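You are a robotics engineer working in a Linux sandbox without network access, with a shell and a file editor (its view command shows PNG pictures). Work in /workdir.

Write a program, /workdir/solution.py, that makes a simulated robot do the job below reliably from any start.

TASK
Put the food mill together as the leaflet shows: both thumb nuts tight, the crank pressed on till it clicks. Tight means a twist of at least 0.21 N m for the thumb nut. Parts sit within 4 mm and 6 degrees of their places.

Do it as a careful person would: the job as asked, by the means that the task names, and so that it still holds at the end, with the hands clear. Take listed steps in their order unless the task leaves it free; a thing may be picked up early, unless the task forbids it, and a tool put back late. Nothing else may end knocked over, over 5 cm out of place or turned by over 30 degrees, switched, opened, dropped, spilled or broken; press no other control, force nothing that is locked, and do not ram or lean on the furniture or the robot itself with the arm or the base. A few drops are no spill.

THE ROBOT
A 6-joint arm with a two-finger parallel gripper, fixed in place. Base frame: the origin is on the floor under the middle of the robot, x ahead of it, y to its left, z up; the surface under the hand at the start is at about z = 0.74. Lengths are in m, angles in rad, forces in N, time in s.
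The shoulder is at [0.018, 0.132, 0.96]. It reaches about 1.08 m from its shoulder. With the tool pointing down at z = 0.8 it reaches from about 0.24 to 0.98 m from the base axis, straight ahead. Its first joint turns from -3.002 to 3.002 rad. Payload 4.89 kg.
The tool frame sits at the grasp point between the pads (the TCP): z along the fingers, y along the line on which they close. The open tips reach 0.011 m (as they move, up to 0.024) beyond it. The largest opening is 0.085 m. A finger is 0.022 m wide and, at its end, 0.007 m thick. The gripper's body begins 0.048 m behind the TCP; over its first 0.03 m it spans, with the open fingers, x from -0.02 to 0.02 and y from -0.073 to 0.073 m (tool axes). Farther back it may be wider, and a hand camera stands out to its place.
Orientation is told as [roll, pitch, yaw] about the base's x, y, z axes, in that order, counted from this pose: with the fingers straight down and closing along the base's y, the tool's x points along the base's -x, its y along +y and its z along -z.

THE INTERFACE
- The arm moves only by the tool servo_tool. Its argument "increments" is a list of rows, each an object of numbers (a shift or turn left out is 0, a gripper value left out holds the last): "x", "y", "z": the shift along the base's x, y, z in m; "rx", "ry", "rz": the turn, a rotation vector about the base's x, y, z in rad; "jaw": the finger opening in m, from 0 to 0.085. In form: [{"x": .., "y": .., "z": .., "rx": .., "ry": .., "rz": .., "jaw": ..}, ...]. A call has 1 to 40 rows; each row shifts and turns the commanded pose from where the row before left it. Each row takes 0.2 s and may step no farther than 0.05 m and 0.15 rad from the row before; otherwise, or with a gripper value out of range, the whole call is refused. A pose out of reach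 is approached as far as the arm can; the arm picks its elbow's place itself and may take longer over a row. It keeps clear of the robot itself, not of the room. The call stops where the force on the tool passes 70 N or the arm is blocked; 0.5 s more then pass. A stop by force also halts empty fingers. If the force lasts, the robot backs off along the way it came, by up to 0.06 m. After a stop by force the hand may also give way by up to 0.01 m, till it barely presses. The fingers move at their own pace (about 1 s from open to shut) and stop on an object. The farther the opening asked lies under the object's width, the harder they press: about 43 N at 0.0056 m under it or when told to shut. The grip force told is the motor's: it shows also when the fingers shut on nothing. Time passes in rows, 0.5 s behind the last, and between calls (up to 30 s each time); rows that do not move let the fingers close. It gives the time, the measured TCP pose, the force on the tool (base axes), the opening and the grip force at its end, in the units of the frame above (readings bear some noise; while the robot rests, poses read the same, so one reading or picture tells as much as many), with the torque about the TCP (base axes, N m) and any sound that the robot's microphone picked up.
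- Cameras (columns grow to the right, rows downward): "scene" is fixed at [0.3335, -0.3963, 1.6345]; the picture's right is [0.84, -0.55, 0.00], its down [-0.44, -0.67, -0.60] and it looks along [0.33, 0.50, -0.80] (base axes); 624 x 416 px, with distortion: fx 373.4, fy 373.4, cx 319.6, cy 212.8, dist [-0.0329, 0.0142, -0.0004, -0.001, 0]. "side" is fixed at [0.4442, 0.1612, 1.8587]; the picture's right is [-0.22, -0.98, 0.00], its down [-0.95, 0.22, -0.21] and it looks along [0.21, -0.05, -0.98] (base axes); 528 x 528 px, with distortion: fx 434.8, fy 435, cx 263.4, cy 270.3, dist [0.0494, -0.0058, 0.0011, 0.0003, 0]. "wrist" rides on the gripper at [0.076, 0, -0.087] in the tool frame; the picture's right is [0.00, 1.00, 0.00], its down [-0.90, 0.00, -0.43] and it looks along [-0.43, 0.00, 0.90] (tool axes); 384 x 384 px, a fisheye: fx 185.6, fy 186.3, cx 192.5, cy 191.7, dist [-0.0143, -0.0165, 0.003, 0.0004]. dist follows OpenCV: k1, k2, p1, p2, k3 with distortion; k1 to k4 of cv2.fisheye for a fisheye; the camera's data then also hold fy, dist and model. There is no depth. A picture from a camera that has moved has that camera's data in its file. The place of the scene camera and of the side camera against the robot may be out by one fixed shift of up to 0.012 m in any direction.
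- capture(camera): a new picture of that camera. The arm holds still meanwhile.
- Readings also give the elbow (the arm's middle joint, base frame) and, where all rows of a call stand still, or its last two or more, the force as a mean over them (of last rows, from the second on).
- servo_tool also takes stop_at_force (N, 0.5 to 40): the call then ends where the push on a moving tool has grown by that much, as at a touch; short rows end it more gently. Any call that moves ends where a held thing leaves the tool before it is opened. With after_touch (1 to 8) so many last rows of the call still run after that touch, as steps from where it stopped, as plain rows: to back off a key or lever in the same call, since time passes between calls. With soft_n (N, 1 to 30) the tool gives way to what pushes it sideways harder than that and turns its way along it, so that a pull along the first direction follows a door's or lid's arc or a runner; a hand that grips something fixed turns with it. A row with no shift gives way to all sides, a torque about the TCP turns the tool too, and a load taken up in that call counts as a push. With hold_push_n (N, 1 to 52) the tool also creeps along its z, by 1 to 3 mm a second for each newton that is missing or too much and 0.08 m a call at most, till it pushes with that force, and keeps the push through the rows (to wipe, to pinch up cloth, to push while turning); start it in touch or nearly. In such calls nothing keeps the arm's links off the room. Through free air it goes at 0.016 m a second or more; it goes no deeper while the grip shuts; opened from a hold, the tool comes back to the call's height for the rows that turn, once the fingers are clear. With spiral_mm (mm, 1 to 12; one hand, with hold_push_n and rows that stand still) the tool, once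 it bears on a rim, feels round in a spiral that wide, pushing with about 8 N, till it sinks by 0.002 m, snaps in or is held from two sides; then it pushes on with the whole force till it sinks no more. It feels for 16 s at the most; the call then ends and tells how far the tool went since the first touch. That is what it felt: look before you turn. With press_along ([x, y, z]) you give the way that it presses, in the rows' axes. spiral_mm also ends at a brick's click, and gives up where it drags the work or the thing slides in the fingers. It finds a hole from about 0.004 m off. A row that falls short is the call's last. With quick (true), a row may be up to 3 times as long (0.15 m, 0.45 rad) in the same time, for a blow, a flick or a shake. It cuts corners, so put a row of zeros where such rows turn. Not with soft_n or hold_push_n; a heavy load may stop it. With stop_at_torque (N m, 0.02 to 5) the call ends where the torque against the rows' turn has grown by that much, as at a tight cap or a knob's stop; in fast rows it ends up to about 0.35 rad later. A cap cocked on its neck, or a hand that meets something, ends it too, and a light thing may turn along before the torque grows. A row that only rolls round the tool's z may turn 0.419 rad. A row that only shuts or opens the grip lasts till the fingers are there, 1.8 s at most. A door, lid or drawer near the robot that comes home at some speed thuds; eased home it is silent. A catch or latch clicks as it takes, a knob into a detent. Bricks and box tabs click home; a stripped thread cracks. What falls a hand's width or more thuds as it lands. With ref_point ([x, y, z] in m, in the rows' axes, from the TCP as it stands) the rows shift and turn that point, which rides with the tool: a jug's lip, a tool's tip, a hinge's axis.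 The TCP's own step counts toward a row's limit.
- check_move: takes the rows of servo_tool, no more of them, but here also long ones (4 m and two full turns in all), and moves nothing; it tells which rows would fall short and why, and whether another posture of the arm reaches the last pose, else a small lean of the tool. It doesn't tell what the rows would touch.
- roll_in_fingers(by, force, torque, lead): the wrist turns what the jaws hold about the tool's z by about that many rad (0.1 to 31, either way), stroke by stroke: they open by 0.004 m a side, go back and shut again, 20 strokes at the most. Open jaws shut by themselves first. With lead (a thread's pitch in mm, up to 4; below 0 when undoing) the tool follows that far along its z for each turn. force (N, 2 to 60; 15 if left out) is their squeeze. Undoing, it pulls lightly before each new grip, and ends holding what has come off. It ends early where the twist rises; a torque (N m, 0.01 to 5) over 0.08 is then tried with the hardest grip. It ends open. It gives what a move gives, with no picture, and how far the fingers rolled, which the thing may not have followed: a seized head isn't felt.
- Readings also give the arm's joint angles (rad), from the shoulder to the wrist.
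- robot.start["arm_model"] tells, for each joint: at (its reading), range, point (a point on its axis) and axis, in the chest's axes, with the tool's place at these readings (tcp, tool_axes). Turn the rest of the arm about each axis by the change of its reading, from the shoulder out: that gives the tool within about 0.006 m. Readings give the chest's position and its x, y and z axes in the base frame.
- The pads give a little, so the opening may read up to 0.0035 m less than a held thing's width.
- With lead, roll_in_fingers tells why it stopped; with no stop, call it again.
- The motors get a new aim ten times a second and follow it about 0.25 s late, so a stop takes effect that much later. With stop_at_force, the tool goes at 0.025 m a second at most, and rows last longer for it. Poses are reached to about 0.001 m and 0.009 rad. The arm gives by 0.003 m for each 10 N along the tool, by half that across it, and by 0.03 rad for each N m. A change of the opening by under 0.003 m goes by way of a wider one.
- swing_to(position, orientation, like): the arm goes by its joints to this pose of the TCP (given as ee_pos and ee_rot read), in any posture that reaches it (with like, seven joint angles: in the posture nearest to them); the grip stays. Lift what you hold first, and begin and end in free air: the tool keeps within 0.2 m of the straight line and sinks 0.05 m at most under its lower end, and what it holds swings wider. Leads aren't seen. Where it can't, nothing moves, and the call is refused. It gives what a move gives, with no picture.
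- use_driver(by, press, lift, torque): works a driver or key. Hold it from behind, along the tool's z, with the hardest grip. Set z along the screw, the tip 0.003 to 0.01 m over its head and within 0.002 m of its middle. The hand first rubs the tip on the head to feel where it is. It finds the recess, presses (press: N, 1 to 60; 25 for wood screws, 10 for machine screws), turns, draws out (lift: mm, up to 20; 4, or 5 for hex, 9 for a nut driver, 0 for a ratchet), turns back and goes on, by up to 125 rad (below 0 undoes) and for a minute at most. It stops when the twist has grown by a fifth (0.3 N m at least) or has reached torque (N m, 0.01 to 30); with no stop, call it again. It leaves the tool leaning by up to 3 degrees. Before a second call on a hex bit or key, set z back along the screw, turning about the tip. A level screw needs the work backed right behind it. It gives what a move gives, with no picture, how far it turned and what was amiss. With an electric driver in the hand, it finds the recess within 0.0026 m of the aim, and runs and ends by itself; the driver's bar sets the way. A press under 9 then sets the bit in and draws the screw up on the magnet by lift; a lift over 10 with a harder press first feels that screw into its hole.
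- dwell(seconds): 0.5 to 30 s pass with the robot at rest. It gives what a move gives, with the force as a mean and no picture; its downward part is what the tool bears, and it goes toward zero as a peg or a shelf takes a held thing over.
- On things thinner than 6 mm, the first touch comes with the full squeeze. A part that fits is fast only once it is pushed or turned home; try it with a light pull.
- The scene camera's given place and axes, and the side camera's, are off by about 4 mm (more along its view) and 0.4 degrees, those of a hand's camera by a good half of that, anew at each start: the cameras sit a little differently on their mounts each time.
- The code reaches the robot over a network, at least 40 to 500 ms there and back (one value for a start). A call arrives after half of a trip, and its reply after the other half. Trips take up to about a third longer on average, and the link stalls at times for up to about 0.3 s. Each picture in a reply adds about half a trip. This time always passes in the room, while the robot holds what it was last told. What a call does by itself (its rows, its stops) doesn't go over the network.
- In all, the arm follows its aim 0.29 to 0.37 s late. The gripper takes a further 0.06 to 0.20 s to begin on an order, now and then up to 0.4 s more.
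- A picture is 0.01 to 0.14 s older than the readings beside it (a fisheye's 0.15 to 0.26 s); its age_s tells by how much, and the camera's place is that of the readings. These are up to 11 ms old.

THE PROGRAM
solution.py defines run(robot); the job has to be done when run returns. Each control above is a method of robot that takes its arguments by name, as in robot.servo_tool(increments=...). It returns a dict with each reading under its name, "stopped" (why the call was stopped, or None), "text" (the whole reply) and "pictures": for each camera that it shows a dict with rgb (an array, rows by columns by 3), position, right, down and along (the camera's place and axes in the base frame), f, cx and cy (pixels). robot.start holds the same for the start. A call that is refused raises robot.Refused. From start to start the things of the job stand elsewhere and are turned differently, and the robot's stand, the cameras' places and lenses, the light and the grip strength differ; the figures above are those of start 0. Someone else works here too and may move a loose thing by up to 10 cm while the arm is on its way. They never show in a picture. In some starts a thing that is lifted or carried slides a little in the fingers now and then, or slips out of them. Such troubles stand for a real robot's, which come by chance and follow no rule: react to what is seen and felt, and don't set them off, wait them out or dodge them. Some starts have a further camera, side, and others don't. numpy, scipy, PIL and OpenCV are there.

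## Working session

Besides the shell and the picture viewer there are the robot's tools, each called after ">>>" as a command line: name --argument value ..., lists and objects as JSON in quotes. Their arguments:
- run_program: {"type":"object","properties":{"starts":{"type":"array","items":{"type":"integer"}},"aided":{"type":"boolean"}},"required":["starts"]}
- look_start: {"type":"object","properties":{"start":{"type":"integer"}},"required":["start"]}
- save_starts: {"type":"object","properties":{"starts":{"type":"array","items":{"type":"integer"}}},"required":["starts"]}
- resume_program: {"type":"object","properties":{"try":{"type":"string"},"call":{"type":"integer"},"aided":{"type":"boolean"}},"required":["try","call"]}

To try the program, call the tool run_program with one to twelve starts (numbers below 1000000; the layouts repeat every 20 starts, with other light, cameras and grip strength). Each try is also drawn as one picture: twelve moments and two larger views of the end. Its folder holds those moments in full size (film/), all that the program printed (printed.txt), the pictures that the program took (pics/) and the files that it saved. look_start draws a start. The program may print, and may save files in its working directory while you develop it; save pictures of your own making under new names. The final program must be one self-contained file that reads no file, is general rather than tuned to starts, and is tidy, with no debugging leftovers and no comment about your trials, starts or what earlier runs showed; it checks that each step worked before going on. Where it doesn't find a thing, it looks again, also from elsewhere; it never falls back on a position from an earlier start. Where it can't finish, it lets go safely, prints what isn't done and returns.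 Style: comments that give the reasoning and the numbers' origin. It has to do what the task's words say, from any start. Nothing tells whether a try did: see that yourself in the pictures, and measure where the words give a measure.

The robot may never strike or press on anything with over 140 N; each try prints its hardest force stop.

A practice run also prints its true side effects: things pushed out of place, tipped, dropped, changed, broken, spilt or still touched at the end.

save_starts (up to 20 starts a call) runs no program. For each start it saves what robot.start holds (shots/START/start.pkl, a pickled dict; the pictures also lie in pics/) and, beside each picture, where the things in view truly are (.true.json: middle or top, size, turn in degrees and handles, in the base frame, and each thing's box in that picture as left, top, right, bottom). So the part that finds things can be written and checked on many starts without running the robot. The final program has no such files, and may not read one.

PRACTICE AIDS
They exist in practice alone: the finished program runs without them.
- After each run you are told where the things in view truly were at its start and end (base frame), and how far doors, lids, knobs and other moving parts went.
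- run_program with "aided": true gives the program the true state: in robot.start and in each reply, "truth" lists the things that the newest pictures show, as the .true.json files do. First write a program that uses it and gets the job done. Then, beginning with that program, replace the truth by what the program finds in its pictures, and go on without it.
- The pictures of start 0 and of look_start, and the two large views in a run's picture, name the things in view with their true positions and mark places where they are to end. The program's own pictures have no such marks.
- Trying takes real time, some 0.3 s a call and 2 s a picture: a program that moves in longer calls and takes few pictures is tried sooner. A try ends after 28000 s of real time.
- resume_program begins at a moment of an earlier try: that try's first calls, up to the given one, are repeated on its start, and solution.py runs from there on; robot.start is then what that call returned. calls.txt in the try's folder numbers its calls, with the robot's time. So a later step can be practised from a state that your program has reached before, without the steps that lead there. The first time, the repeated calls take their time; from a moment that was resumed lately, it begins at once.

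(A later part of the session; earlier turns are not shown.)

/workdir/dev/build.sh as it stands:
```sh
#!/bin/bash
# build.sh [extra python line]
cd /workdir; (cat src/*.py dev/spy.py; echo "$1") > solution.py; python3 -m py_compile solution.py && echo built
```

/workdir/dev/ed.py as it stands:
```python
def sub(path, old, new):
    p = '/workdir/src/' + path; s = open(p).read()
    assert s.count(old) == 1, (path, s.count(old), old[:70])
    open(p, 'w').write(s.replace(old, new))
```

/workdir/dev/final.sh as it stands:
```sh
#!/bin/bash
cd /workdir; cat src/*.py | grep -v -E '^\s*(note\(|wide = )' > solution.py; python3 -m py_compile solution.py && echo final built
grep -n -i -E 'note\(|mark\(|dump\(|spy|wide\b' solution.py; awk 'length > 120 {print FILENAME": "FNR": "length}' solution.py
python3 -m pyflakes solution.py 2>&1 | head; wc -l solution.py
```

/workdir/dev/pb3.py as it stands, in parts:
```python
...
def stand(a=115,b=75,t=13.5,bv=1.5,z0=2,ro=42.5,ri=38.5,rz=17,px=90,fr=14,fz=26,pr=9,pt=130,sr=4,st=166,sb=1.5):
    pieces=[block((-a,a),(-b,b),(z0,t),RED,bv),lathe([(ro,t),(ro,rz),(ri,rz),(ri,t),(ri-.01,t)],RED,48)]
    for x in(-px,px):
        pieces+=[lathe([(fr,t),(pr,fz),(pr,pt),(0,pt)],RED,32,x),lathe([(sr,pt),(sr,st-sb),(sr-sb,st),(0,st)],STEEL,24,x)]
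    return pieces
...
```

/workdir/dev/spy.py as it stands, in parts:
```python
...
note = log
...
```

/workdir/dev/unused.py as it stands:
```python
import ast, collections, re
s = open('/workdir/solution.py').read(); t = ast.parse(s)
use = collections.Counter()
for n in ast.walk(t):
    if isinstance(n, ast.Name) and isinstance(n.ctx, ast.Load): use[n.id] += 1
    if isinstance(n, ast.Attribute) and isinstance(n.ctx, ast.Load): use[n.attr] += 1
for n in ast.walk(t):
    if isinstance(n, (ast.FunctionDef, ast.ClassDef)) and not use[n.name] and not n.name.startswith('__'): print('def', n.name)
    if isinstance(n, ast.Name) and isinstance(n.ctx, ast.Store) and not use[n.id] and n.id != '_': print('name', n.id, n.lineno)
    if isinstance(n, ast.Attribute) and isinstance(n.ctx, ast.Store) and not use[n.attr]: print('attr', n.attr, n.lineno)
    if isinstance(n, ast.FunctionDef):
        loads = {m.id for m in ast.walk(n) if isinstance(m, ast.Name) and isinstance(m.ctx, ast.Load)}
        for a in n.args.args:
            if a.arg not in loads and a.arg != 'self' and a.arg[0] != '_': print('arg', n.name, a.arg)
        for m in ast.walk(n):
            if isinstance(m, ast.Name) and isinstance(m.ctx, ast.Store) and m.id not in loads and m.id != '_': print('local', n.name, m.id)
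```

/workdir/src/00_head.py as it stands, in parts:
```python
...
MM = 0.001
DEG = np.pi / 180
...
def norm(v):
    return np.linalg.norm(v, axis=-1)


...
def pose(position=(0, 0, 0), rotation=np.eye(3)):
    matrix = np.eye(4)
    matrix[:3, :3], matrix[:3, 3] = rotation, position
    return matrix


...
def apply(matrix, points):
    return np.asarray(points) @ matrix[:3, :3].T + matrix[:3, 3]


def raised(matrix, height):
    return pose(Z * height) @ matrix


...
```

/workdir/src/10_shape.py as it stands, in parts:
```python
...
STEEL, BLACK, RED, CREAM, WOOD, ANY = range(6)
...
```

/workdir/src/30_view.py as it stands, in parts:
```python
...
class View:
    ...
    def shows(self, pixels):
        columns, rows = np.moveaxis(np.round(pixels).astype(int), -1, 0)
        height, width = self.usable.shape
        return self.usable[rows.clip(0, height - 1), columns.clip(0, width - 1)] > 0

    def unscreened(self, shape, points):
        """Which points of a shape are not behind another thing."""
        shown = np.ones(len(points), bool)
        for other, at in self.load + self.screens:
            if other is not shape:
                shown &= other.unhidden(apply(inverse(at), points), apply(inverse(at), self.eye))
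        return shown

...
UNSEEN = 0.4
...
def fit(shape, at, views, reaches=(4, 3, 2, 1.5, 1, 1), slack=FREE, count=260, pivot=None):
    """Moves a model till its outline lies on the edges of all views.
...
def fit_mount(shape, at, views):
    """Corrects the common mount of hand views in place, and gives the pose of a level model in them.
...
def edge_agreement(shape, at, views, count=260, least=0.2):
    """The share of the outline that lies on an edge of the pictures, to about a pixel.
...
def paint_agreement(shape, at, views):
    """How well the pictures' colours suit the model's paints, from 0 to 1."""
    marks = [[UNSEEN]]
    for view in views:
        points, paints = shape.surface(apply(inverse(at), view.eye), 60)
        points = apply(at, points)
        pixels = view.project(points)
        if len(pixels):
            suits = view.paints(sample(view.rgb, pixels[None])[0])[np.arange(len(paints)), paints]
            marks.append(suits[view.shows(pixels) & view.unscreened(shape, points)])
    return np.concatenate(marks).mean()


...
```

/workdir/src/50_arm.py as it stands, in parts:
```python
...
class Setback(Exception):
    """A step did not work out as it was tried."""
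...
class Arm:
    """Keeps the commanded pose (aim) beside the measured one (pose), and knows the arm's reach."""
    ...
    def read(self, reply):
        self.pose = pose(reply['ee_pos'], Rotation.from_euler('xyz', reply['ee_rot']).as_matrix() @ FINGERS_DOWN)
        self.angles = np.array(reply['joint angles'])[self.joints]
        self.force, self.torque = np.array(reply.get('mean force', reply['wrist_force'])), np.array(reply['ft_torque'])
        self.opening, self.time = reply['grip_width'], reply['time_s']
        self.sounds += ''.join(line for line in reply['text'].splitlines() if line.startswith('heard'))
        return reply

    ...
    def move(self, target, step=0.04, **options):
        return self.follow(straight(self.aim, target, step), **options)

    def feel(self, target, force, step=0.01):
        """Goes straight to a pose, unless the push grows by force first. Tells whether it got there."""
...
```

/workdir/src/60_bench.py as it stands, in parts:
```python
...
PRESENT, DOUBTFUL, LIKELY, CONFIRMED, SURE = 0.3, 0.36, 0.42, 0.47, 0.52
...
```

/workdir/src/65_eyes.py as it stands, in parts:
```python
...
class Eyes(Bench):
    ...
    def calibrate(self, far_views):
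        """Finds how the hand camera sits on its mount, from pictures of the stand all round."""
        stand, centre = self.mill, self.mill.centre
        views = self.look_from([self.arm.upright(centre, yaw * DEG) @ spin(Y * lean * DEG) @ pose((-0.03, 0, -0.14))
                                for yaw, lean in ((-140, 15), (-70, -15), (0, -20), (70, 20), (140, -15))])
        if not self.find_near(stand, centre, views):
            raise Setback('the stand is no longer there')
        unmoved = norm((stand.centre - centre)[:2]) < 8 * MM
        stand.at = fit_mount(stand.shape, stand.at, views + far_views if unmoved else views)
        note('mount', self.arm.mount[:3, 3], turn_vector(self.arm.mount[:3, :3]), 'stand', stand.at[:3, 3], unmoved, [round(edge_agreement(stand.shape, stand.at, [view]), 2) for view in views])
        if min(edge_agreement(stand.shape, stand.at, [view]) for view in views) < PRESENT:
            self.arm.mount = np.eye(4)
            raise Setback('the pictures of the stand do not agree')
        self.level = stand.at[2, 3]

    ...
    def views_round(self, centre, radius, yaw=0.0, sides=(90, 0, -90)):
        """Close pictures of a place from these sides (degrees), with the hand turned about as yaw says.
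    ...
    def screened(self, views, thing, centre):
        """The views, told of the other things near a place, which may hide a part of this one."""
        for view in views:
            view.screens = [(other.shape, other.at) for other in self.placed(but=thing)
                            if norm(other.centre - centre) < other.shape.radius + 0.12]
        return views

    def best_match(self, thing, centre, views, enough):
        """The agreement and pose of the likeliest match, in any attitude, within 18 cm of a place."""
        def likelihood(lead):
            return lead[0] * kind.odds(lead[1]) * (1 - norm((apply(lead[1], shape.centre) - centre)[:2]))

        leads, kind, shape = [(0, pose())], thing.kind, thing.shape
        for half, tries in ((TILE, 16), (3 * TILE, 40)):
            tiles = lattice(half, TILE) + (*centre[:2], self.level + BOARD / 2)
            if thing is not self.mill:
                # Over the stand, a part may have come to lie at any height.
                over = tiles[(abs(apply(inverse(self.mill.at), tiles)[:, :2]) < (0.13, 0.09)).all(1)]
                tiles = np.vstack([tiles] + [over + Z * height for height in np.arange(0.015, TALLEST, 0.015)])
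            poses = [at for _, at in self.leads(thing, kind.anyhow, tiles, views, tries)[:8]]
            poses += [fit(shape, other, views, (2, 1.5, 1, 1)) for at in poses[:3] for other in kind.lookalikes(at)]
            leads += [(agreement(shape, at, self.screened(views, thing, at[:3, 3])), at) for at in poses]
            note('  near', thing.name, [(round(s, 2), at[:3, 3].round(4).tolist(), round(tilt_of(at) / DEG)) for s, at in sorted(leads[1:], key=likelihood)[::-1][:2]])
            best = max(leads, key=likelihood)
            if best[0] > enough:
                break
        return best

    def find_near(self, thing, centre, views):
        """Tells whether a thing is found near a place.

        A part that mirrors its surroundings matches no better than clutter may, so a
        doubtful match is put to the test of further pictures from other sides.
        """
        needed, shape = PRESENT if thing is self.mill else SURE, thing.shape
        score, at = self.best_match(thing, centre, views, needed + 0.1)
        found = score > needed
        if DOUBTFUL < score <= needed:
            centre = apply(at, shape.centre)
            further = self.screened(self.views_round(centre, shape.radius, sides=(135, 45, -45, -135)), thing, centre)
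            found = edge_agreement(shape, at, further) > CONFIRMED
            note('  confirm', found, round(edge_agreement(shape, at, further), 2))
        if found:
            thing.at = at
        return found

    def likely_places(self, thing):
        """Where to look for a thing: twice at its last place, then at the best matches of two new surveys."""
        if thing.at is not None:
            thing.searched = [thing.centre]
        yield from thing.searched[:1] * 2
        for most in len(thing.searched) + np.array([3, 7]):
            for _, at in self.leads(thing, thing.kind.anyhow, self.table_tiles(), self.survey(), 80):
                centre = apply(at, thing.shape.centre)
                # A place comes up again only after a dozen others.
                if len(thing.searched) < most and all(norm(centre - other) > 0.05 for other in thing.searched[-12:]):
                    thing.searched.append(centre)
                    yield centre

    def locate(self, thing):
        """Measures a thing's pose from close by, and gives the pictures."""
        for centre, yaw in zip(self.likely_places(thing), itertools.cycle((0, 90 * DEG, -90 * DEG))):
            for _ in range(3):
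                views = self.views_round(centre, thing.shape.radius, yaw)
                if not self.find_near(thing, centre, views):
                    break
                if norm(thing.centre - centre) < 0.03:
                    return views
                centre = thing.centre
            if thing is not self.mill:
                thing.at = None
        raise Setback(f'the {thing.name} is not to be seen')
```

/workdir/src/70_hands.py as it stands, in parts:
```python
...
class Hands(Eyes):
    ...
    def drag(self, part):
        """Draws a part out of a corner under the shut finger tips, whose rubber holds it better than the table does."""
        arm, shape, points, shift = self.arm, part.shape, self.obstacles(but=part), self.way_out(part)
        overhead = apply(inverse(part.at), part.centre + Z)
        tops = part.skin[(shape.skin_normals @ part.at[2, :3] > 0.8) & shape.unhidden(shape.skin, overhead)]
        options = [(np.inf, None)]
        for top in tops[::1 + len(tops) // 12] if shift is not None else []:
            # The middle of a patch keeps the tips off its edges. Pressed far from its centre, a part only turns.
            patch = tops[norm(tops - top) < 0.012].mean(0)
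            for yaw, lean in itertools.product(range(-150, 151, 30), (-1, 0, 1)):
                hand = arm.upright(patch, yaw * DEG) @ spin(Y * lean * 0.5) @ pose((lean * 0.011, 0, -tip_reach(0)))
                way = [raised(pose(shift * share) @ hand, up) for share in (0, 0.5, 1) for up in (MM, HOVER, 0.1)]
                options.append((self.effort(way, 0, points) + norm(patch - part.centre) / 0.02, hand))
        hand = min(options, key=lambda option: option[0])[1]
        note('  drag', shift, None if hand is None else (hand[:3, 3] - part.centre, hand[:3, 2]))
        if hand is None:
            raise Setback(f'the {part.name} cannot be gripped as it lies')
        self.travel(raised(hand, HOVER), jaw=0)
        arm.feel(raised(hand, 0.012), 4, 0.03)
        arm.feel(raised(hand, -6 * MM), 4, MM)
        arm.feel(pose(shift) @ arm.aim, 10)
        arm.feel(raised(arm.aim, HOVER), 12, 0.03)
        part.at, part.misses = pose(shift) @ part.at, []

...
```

```bash
cd /workdir/dev && export OMP_NUM_THREADS=1 OPENBLAS_NUM_THREADS=1 && python3 - <<'EOF'
from ed import sub
s = open('../src/65_eyes.py').read()
a, b = s.index('    def find_near('), s.index('    def likely_places(')
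s = s[:a] + '''    def find_near(self, thing, centre, yaw):
        """Looks for a thing from close by. Gives pictures that have it in their middle, or None.

        A part that mirrors its surroundings matches no better than clutter may, so a
        doubtful match is put to the test of further pictures from other sides.
        """
        needed, shape = PRESENT if thing is self.mill else SURE, thing.shape
        for _ in range(3):
            views = self.views_round(centre, shape.radius, yaw)
            score, at = self.best_match(thing, centre, views, needed)
            aimed_at, centre = centre, apply(at, shape.centre)
            if score < needed:
                break
            thing.at = at
            if norm(centre - aimed_at) < 0.03:
                return views
        if score > DOUBTFUL:
            further = self.screened(self.views_round(centre, shape.radius, yaw, (135, 45, -45, -135)), thing, centre)
            note('  confirm', round(edge_agreement(shape, at, further), 2))
            if edge_agreement(shape, at, further) > CONFIRMED:
                thing.at = fit(shape, at, views + further, (2, 1.5, 1, 1))
                return views + further
        return None

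''' + s[b:]
a = s.index('    def locate(')
s = s[:a] + '''    def locate(self, thing):
        """Measures a thing's pose, wherever it is, and gives the pictures."""
        for centre, yaw in zip(self.likely_places(thing), itertools.cycle((0, 90 * DEG, -90 * DEG))):
            views = self.find_near(thing, centre, yaw)
            if views:
                return views
            if thing is not self.mill:
                thing.at = None
        raise Setback(f'the {thing.name} is not to be seen')
'''
open('../src/65_eyes.py', 'w').write(s)
sub('65_eyes.py', "def best_match(self, thing, centre, views, enough):", "def best_match(self, thing, centre, views, needed):")
sub('65_eyes.py', "            if best[0] > enough:", "            if best[0] > needed + 0.1:")
sub('65_eyes.py', """        if not self.find_near(stand, centre, views):
            raise Setback('the stand is no longer there')
        unmoved = norm((stand.centre - centre)[:2]) < 8 * MM
        stand.at = fit_mount(stand.shape, stand.at, views + far_views if unmoved else views)
""", """        score, at = self.best_match(stand, centre, views, PRESENT)
        if score < PRESENT:
            raise Setback('the stand is no longer there')
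        unmoved = norm((at - stand.at)[:2, 3]) < 8 * MM
        stand.at = fit_mount(stand.shape, at, views + far_views if unmoved else views)
""")
sub('30_view.py', """            marks.append(suits[view.shows(pixels) & view.unscreened(shape, points)])
""", """            # Polished steel may mirror any colour, so none rules it out.
            suits = np.maximum(suits, UNSEEN * (paints == STEEL))
            marks.append(suits[view.shows(pixels) & view.unscreened(shape, points)])
""")
sub('70_hands.py', """        arm.feel(pose(shift) @ arm.aim, 10)
""", """        # After a touch the hand barely presses; 2.5 mm more make some 6 N.
        arm.move(raised(arm.aim, -2.5 * MM), MM)
        arm.feel(pose(shift) @ arm.aim, 10)
""")
EOF
cat >> spy.py <<'EOF'
def cap(calls):
    call = Arm.call; n = []
    def f(arm, *a, **k):
        n.append(1)
        if len(n) > calls: raise SystemExit('capped')
        return call(arm, *a, **k)
    Arm.call = f
EOF
cd ..; dev/build.sh "cap(120); only_one(3); resume_any([('051_start215',238,(0.675,-0.005,0.74)),('051_start217',530,(0.48,0.45,0.74))])"
```

```text
built
```

>>> resume_program --try "051_start217" --call 530

```text
start 217: the program ran to its end; ended at 1485 s after 50 calls; force stops 0; side effects: mill crank was dropped, not set down; mill sieve was dropped, not set down; mill bridge was dropped, not set down; mill bowl was dropped, not set down; picture: runs/055_start217/film.png
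truly, at the start (base frame, m): mill stand middle [0.36, 0.54, 0.823], turned 46.0 degrees; pulp bowl middle [0.05, 0.694, 0.776], turned -8.0 degrees; mill hopper middle [0.219, 0.84, 0.782], turned -48.0 degrees; sieve disc middle [0.512, 0.168, 0.756], turned 20.0 degrees; mill rotor middle [0.475, 0.313, 0.799], turned 41.0 degrees; bridge bar middle [0.668, 0.449, 0.769], turned -45.0 degrees; thumb nut middle [0.587, 0.593, 0.753], turned 7.0 degrees; thumb nut middle [0.559, 0.381, 0.758], turned 37.0 degrees; mill crank middle [0.633, 0.348, 0.772], turned -165.0 degrees; checked tea towel middle [0.748, 0.143, 0.766], its own corners [[0.708, 0.2, 0.741], [0.656, 0.1, 0.741], [0.748, 0.058, 0.741], [0.732, 0.195, 0.778]], 21% lying open; mill parts board middle [0.58, 0.36, 0.754], turned -45.0 degrees
truly, at the end (base frame, m): mill stand middle [0.36, 0.54, 0.823], turned 46.0 degrees; pulp bowl middle [0.36, 0.537, 0.78], turned -80.0 degrees; mill hopper middle [0.361, 0.539, 0.842], turned -134.0 degrees; sieve disc middle [0.361, 0.539, 0.823], turned 82.0 degrees; mill rotor middle [0.36, 0.539, 0.868], turned 86.0 degrees; bridge bar middle [0.359, 0.539, 0.88], turned 46.0 degrees; thumb nut middle [0.422, 0.605, 0.893], turned -14.0 degrees; thumb nut middle [0.298, 0.475, 0.893], turned -5.0 degrees; mill crank middle [0.381, 0.561, 0.932], turned 46.0 degrees; food mill leaflet middle [0.583, 0.788, 0.873], turned -45.0 degrees; mill parts board middle [0.58, 0.36, 0.754], turned -45.0 degrees; long white dish middle [0.795, 0.47, 0.748], turned -45.0 degrees
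EXC SystemExit: one part is enough
```

```bash
cd /workdir; grep -v '^#' runs/055_*/log.txt | cut -c1-170 | sed '/Traceback/,$d' | sed -n '/PART crank/,$p' | head -70; sed -n '/drag/,/near/p' runs/055_*/log.txt | cut -c1-200 | head -9
```

```text
PART crank STATE 530
  near crank [(0.49, [0.4689, 0.4555, 0.7486], 56), (0.41, [0.476, 0.4562, 0.7532], 71)]
  near crank [(0.49, [0.4689, 0.4555, 0.7486], 56), (0.49, [0.4689, 0.4555, 0.7486], 56)]
  confirm 0.58
  grasp 11.84912683926217 335 13
  grasp 6.849126839262169 None None
  grasp -0.6508731607378309 None None
  grasp -15.65087316073783 None None
  hover [0.4676 0.4558 0.748 ] 48.1 0.71 
  hover [0.4677 0.4558 0.7479] 48.0 0.75 
  hold [-0.3  0.1  0.3] [-0.6  1.8 -0.3] edge 0.68 -> 0.78  
  hold [1.7 0.1 0.2] [-0.2 -0.5  0.9] edge 0.59 -> 0.79  
  mill 1 [ 0.7 -1.8  0. ] -0.15 edge 0.70 from 0.49 
  hold [-0.  -0.   0.1] [ 0.4 -0.2  0.2] edge 0.79 -> 0.80  
  mill 1 [ 0.6 -0.6  0. ] 0.08 edge 0.68 from 0.66 
  hold [-0.2 -0.  -0.2] [0.1 0.5 0.1] edge 0.76 -> 0.81  
  peck [[0.1, -0.2, -8.2]] [0. 0. 0.]
  hold [ 0.4  0.1 -0.4] [-0.2  0.   0.3] edge 0.73 -> 0.79  
  down [ 1.1  0.4 -0.7] 0.8 [ 0.05 -0.04 -1.79] [ 0.04 -0.08  0.  ]
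  mill 3 [-0.5  1.5 -0. ] 0.2 edge 0.73 from 0.60 
PLACED crank [  1.   -0.6 164.3] 1.6 edge 0.75 
  mill 3 [ 0.1  0.1 -0. ] 0.04 edge 0.71 from 0.72 
PLACED crank [  1.1  -0.4 164.2] 1.4 edge 0.76 
```

>>> resume_program --try "051_start215" --call 238

```text
start 215: the program ran to its end; ended at 621 s after 54 calls; force stops 0; side effects: mill bridge was dropped, not set down; mill sieve was dropped, not set down; mill rotor was dropped, not set down; mill bowl was dropped, not set down; picture: runs/056_start215/film.png
truly, at the start (base frame, m): mill stand middle [0.659, 0.116, 0.823], turned -173.0 degrees; pulp bowl middle [0.431, 0.177, 0.766], turned -161.0 degrees; mill hopper middle [0.578, 0.37, 0.782], turned 96.0 degrees; sieve disc middle [0.429, -0.124, 0.755], turned 98.0 degrees; mill rotor middle [0.645, -0.135, 0.804], turned -180.0 degrees; bridge bar middle [0.75, -0.21, 0.769], turned -90.0 degrees; thumb nut middle [0.498, -0.258, 0.758], turned -126.0 degrees; thumb nut middle [0.482, -0.371, 0.748], turned -30.0 degrees; mill crank middle [0.544, -0.069, 0.766], turned -94.0 degrees; mill parts board middle [0.625, -0.21, 0.754], turned -90.0 degrees; checked tea towel middle [0.58, -0.478, 0.766], its own corners [[0.592, -0.41, 0.741], [0.485, -0.444, 0.741], [0.52, -0.538, 0.741], [0.605, -0.43, 0.778]], 21% lying open; long white dish middle [0.845, -0.28, 0.748], turned -90.0 degrees
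truly, at the end (base frame, m): mill stand middle [0.659, 0.116, 0.823], turned -173.0 degrees; pulp bowl middle [0.659, 0.115, 0.78], turned 136.0 degrees; mill hopper middle [0.659, 0.116, 0.842], turned 7.0 degrees; sieve disc middle [0.66, 0.116, 0.823], turned 123.0 degrees; mill rotor middle [0.66, 0.116, 0.868], turned -155.0 degrees; bridge bar middle [0.66, 0.117, 0.88], turned 8.0 degrees; thumb nut middle [0.498, -0.258, 0.758], turned -126.0 degrees; thumb nut middle [0.482, -0.371, 0.748], turned -30.0 degrees; mill crank middle [0.542, -0.069, 0.766], turned -98.0 degrees; food mill leaflet middle [0.912, 0.131, 0.873], turned -89.0 degrees; bowl board middle [0.614, 0.4, 0.745], turned -86.0 degrees
EXC SystemExit: one part is enough
```

```bash
cd /workdir; grep -v '^#' runs/056_*/log.txt | cut -c1-170 | sed '/Traceback/,$d' | grep -E 'near|drag|PLACED|Setback'; sed -n '/drag/,/near/p' runs/056_*/log.txt | cut -c1-200 | head -9; dev/final.sh | grep -v '^[0-9]*:'; python3 dev/unused.py; mkdir -p old/src_h; cp src/*.py old/src_h/; grep -n -i -E '\b(trial|start [0-9]|starts|run [0-9]|earlier|debug|practice|layout)' solution.py
```

```text
  near bridge bar [(0.79, [0.6745, -0.0057, 0.7407], 0), (0.79, [0.6745, -0.0057, 0.7407], 0)]
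  drag [ 0.0346 -0.02    0.    ] (array([-0.0014,  0.0017,  0.0311]), array([-0.4141,  0.2417, -0.8776]))
  near bridge bar [(0.85, [0.7091, -0.0247, 0.7414], 0), (0.85, [0.7091, -0.0247, 0.7415], 0)]
PLACED bridge bar [ -1.   -0.8 135. ] 0.6 edge 0.84 
  drag [ 0.0346 -0.02    0.    ] (array([-0.0014,  0.0017,  0.0311]), array([-0.4141,  0.2417, -0.8776]))
#245 servo {'n': 13, 'd': [90.8, 75.8, -36.1], 'jaw': 0.0} 538.3 [0.673, -0.0052, 0.833] F [0.1, 0.5, -0.5] [0.37, -0.1, -0.88] T [0.03, -0.02, 0.02] w 0.0 17.1 
#246 servo {'stop_at_force': 4, 'n': 4, 'd': [0.0, 0.4, -43.4]} 541.2 [0.6725, -0.0043, 0.7897] F [-0.3, -0.1, 0.6] [0.14, -0.14, 0.03] T [0.02, 0.01, 0.01] w 0.0 17.2 
#247 servo {'stop_at_force': 4, 'n': 21, 'd': [0.2, 0.1, -18.3]} 545.2 [0.6741, -0.0029, 0.7762] F [-0.2, -0.9, 0.2]  T [0.01, 0.01, 0.03] w 0.0 17.3 stopped in row 17: the force on the tool changed b
#248 servo {'n': 2, 'd': [0.0, 0.0, 0.0]} 546.4 [0.6741, -0.0029, 0.7762] F [-0.6, -0.4, 0.0] [-0.09, -0.19, 0.2] T [0.01, 0.03, -0.03] w 0.0 17.2 
#249 servo {'n': 3, 'd': [0.0, 0.0, -2.5]} 547.7 [0.6741, -0.0029, 0.7761] F [-2.2, 0.2, 8.5]  T [0.05, 0.05, 0.0] w 0.0 16.8 
#250 servo {'stop_at_force': 10, 'n': 6, 'd': [34.6, -20.0, 0.0]} 550.5 [0.7084, -0.0226, 0.7759] F [-2.3, 1.3, 8.9] [-1.99, 0.94, 9.15] T [0.09, 0.04, 0.0] w 0.0 16.8 
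#251 servo {'stop_at_force': 12, 'n': 4, 'd': [0.0, 0.0, 55.0]} 553.9 [0.7076, -0.0243, 0.8295] F [-0.9, -0.4, 0.0] [-0.16, 0.05, 0.27] T [0.01, -0.02, -0.01] w 0.0 17.2 
#252 servo {'n': 12, 'd': [-93.1, -72.9, 39.6], 'jaw': 0.085} 557.2 [0.6164, -0.0957, 0.8678] F [-0.6, 0.3, 0.8] [-0.08, -0.27, -0.09] T [-0.02, 0.01, 0.03] w 0.0846 0.1 
final built
python3.13: No module named pyflakes
1952 solution.py
def run
896:        self.sounds += ''.join(line for line in reply['text'].splitlines() if line.startswith('heard'))
1857:        # The tips start 5.5 mm over the bar, and follow the thread down by 2.5 mm.
```

```bash
cd /workdir/dev && python3 - <<'EOF'
from ed import sub
sub('70_hands.py', "# After a touch the hand barely presses; 2.5 mm more make some 6 N.", "# After a touch the hand barely presses. The arm gives 0.3 mm for each newton, so this makes 8 N.")
EOF
cd ..; dev/final.sh | grep -v '^[0-9]*:'; cp solution.py old/final_3.py; cp src/*.py old/src_h/
```

```text
final built
python3.13: No module named pyflakes
1952 solution.py
```

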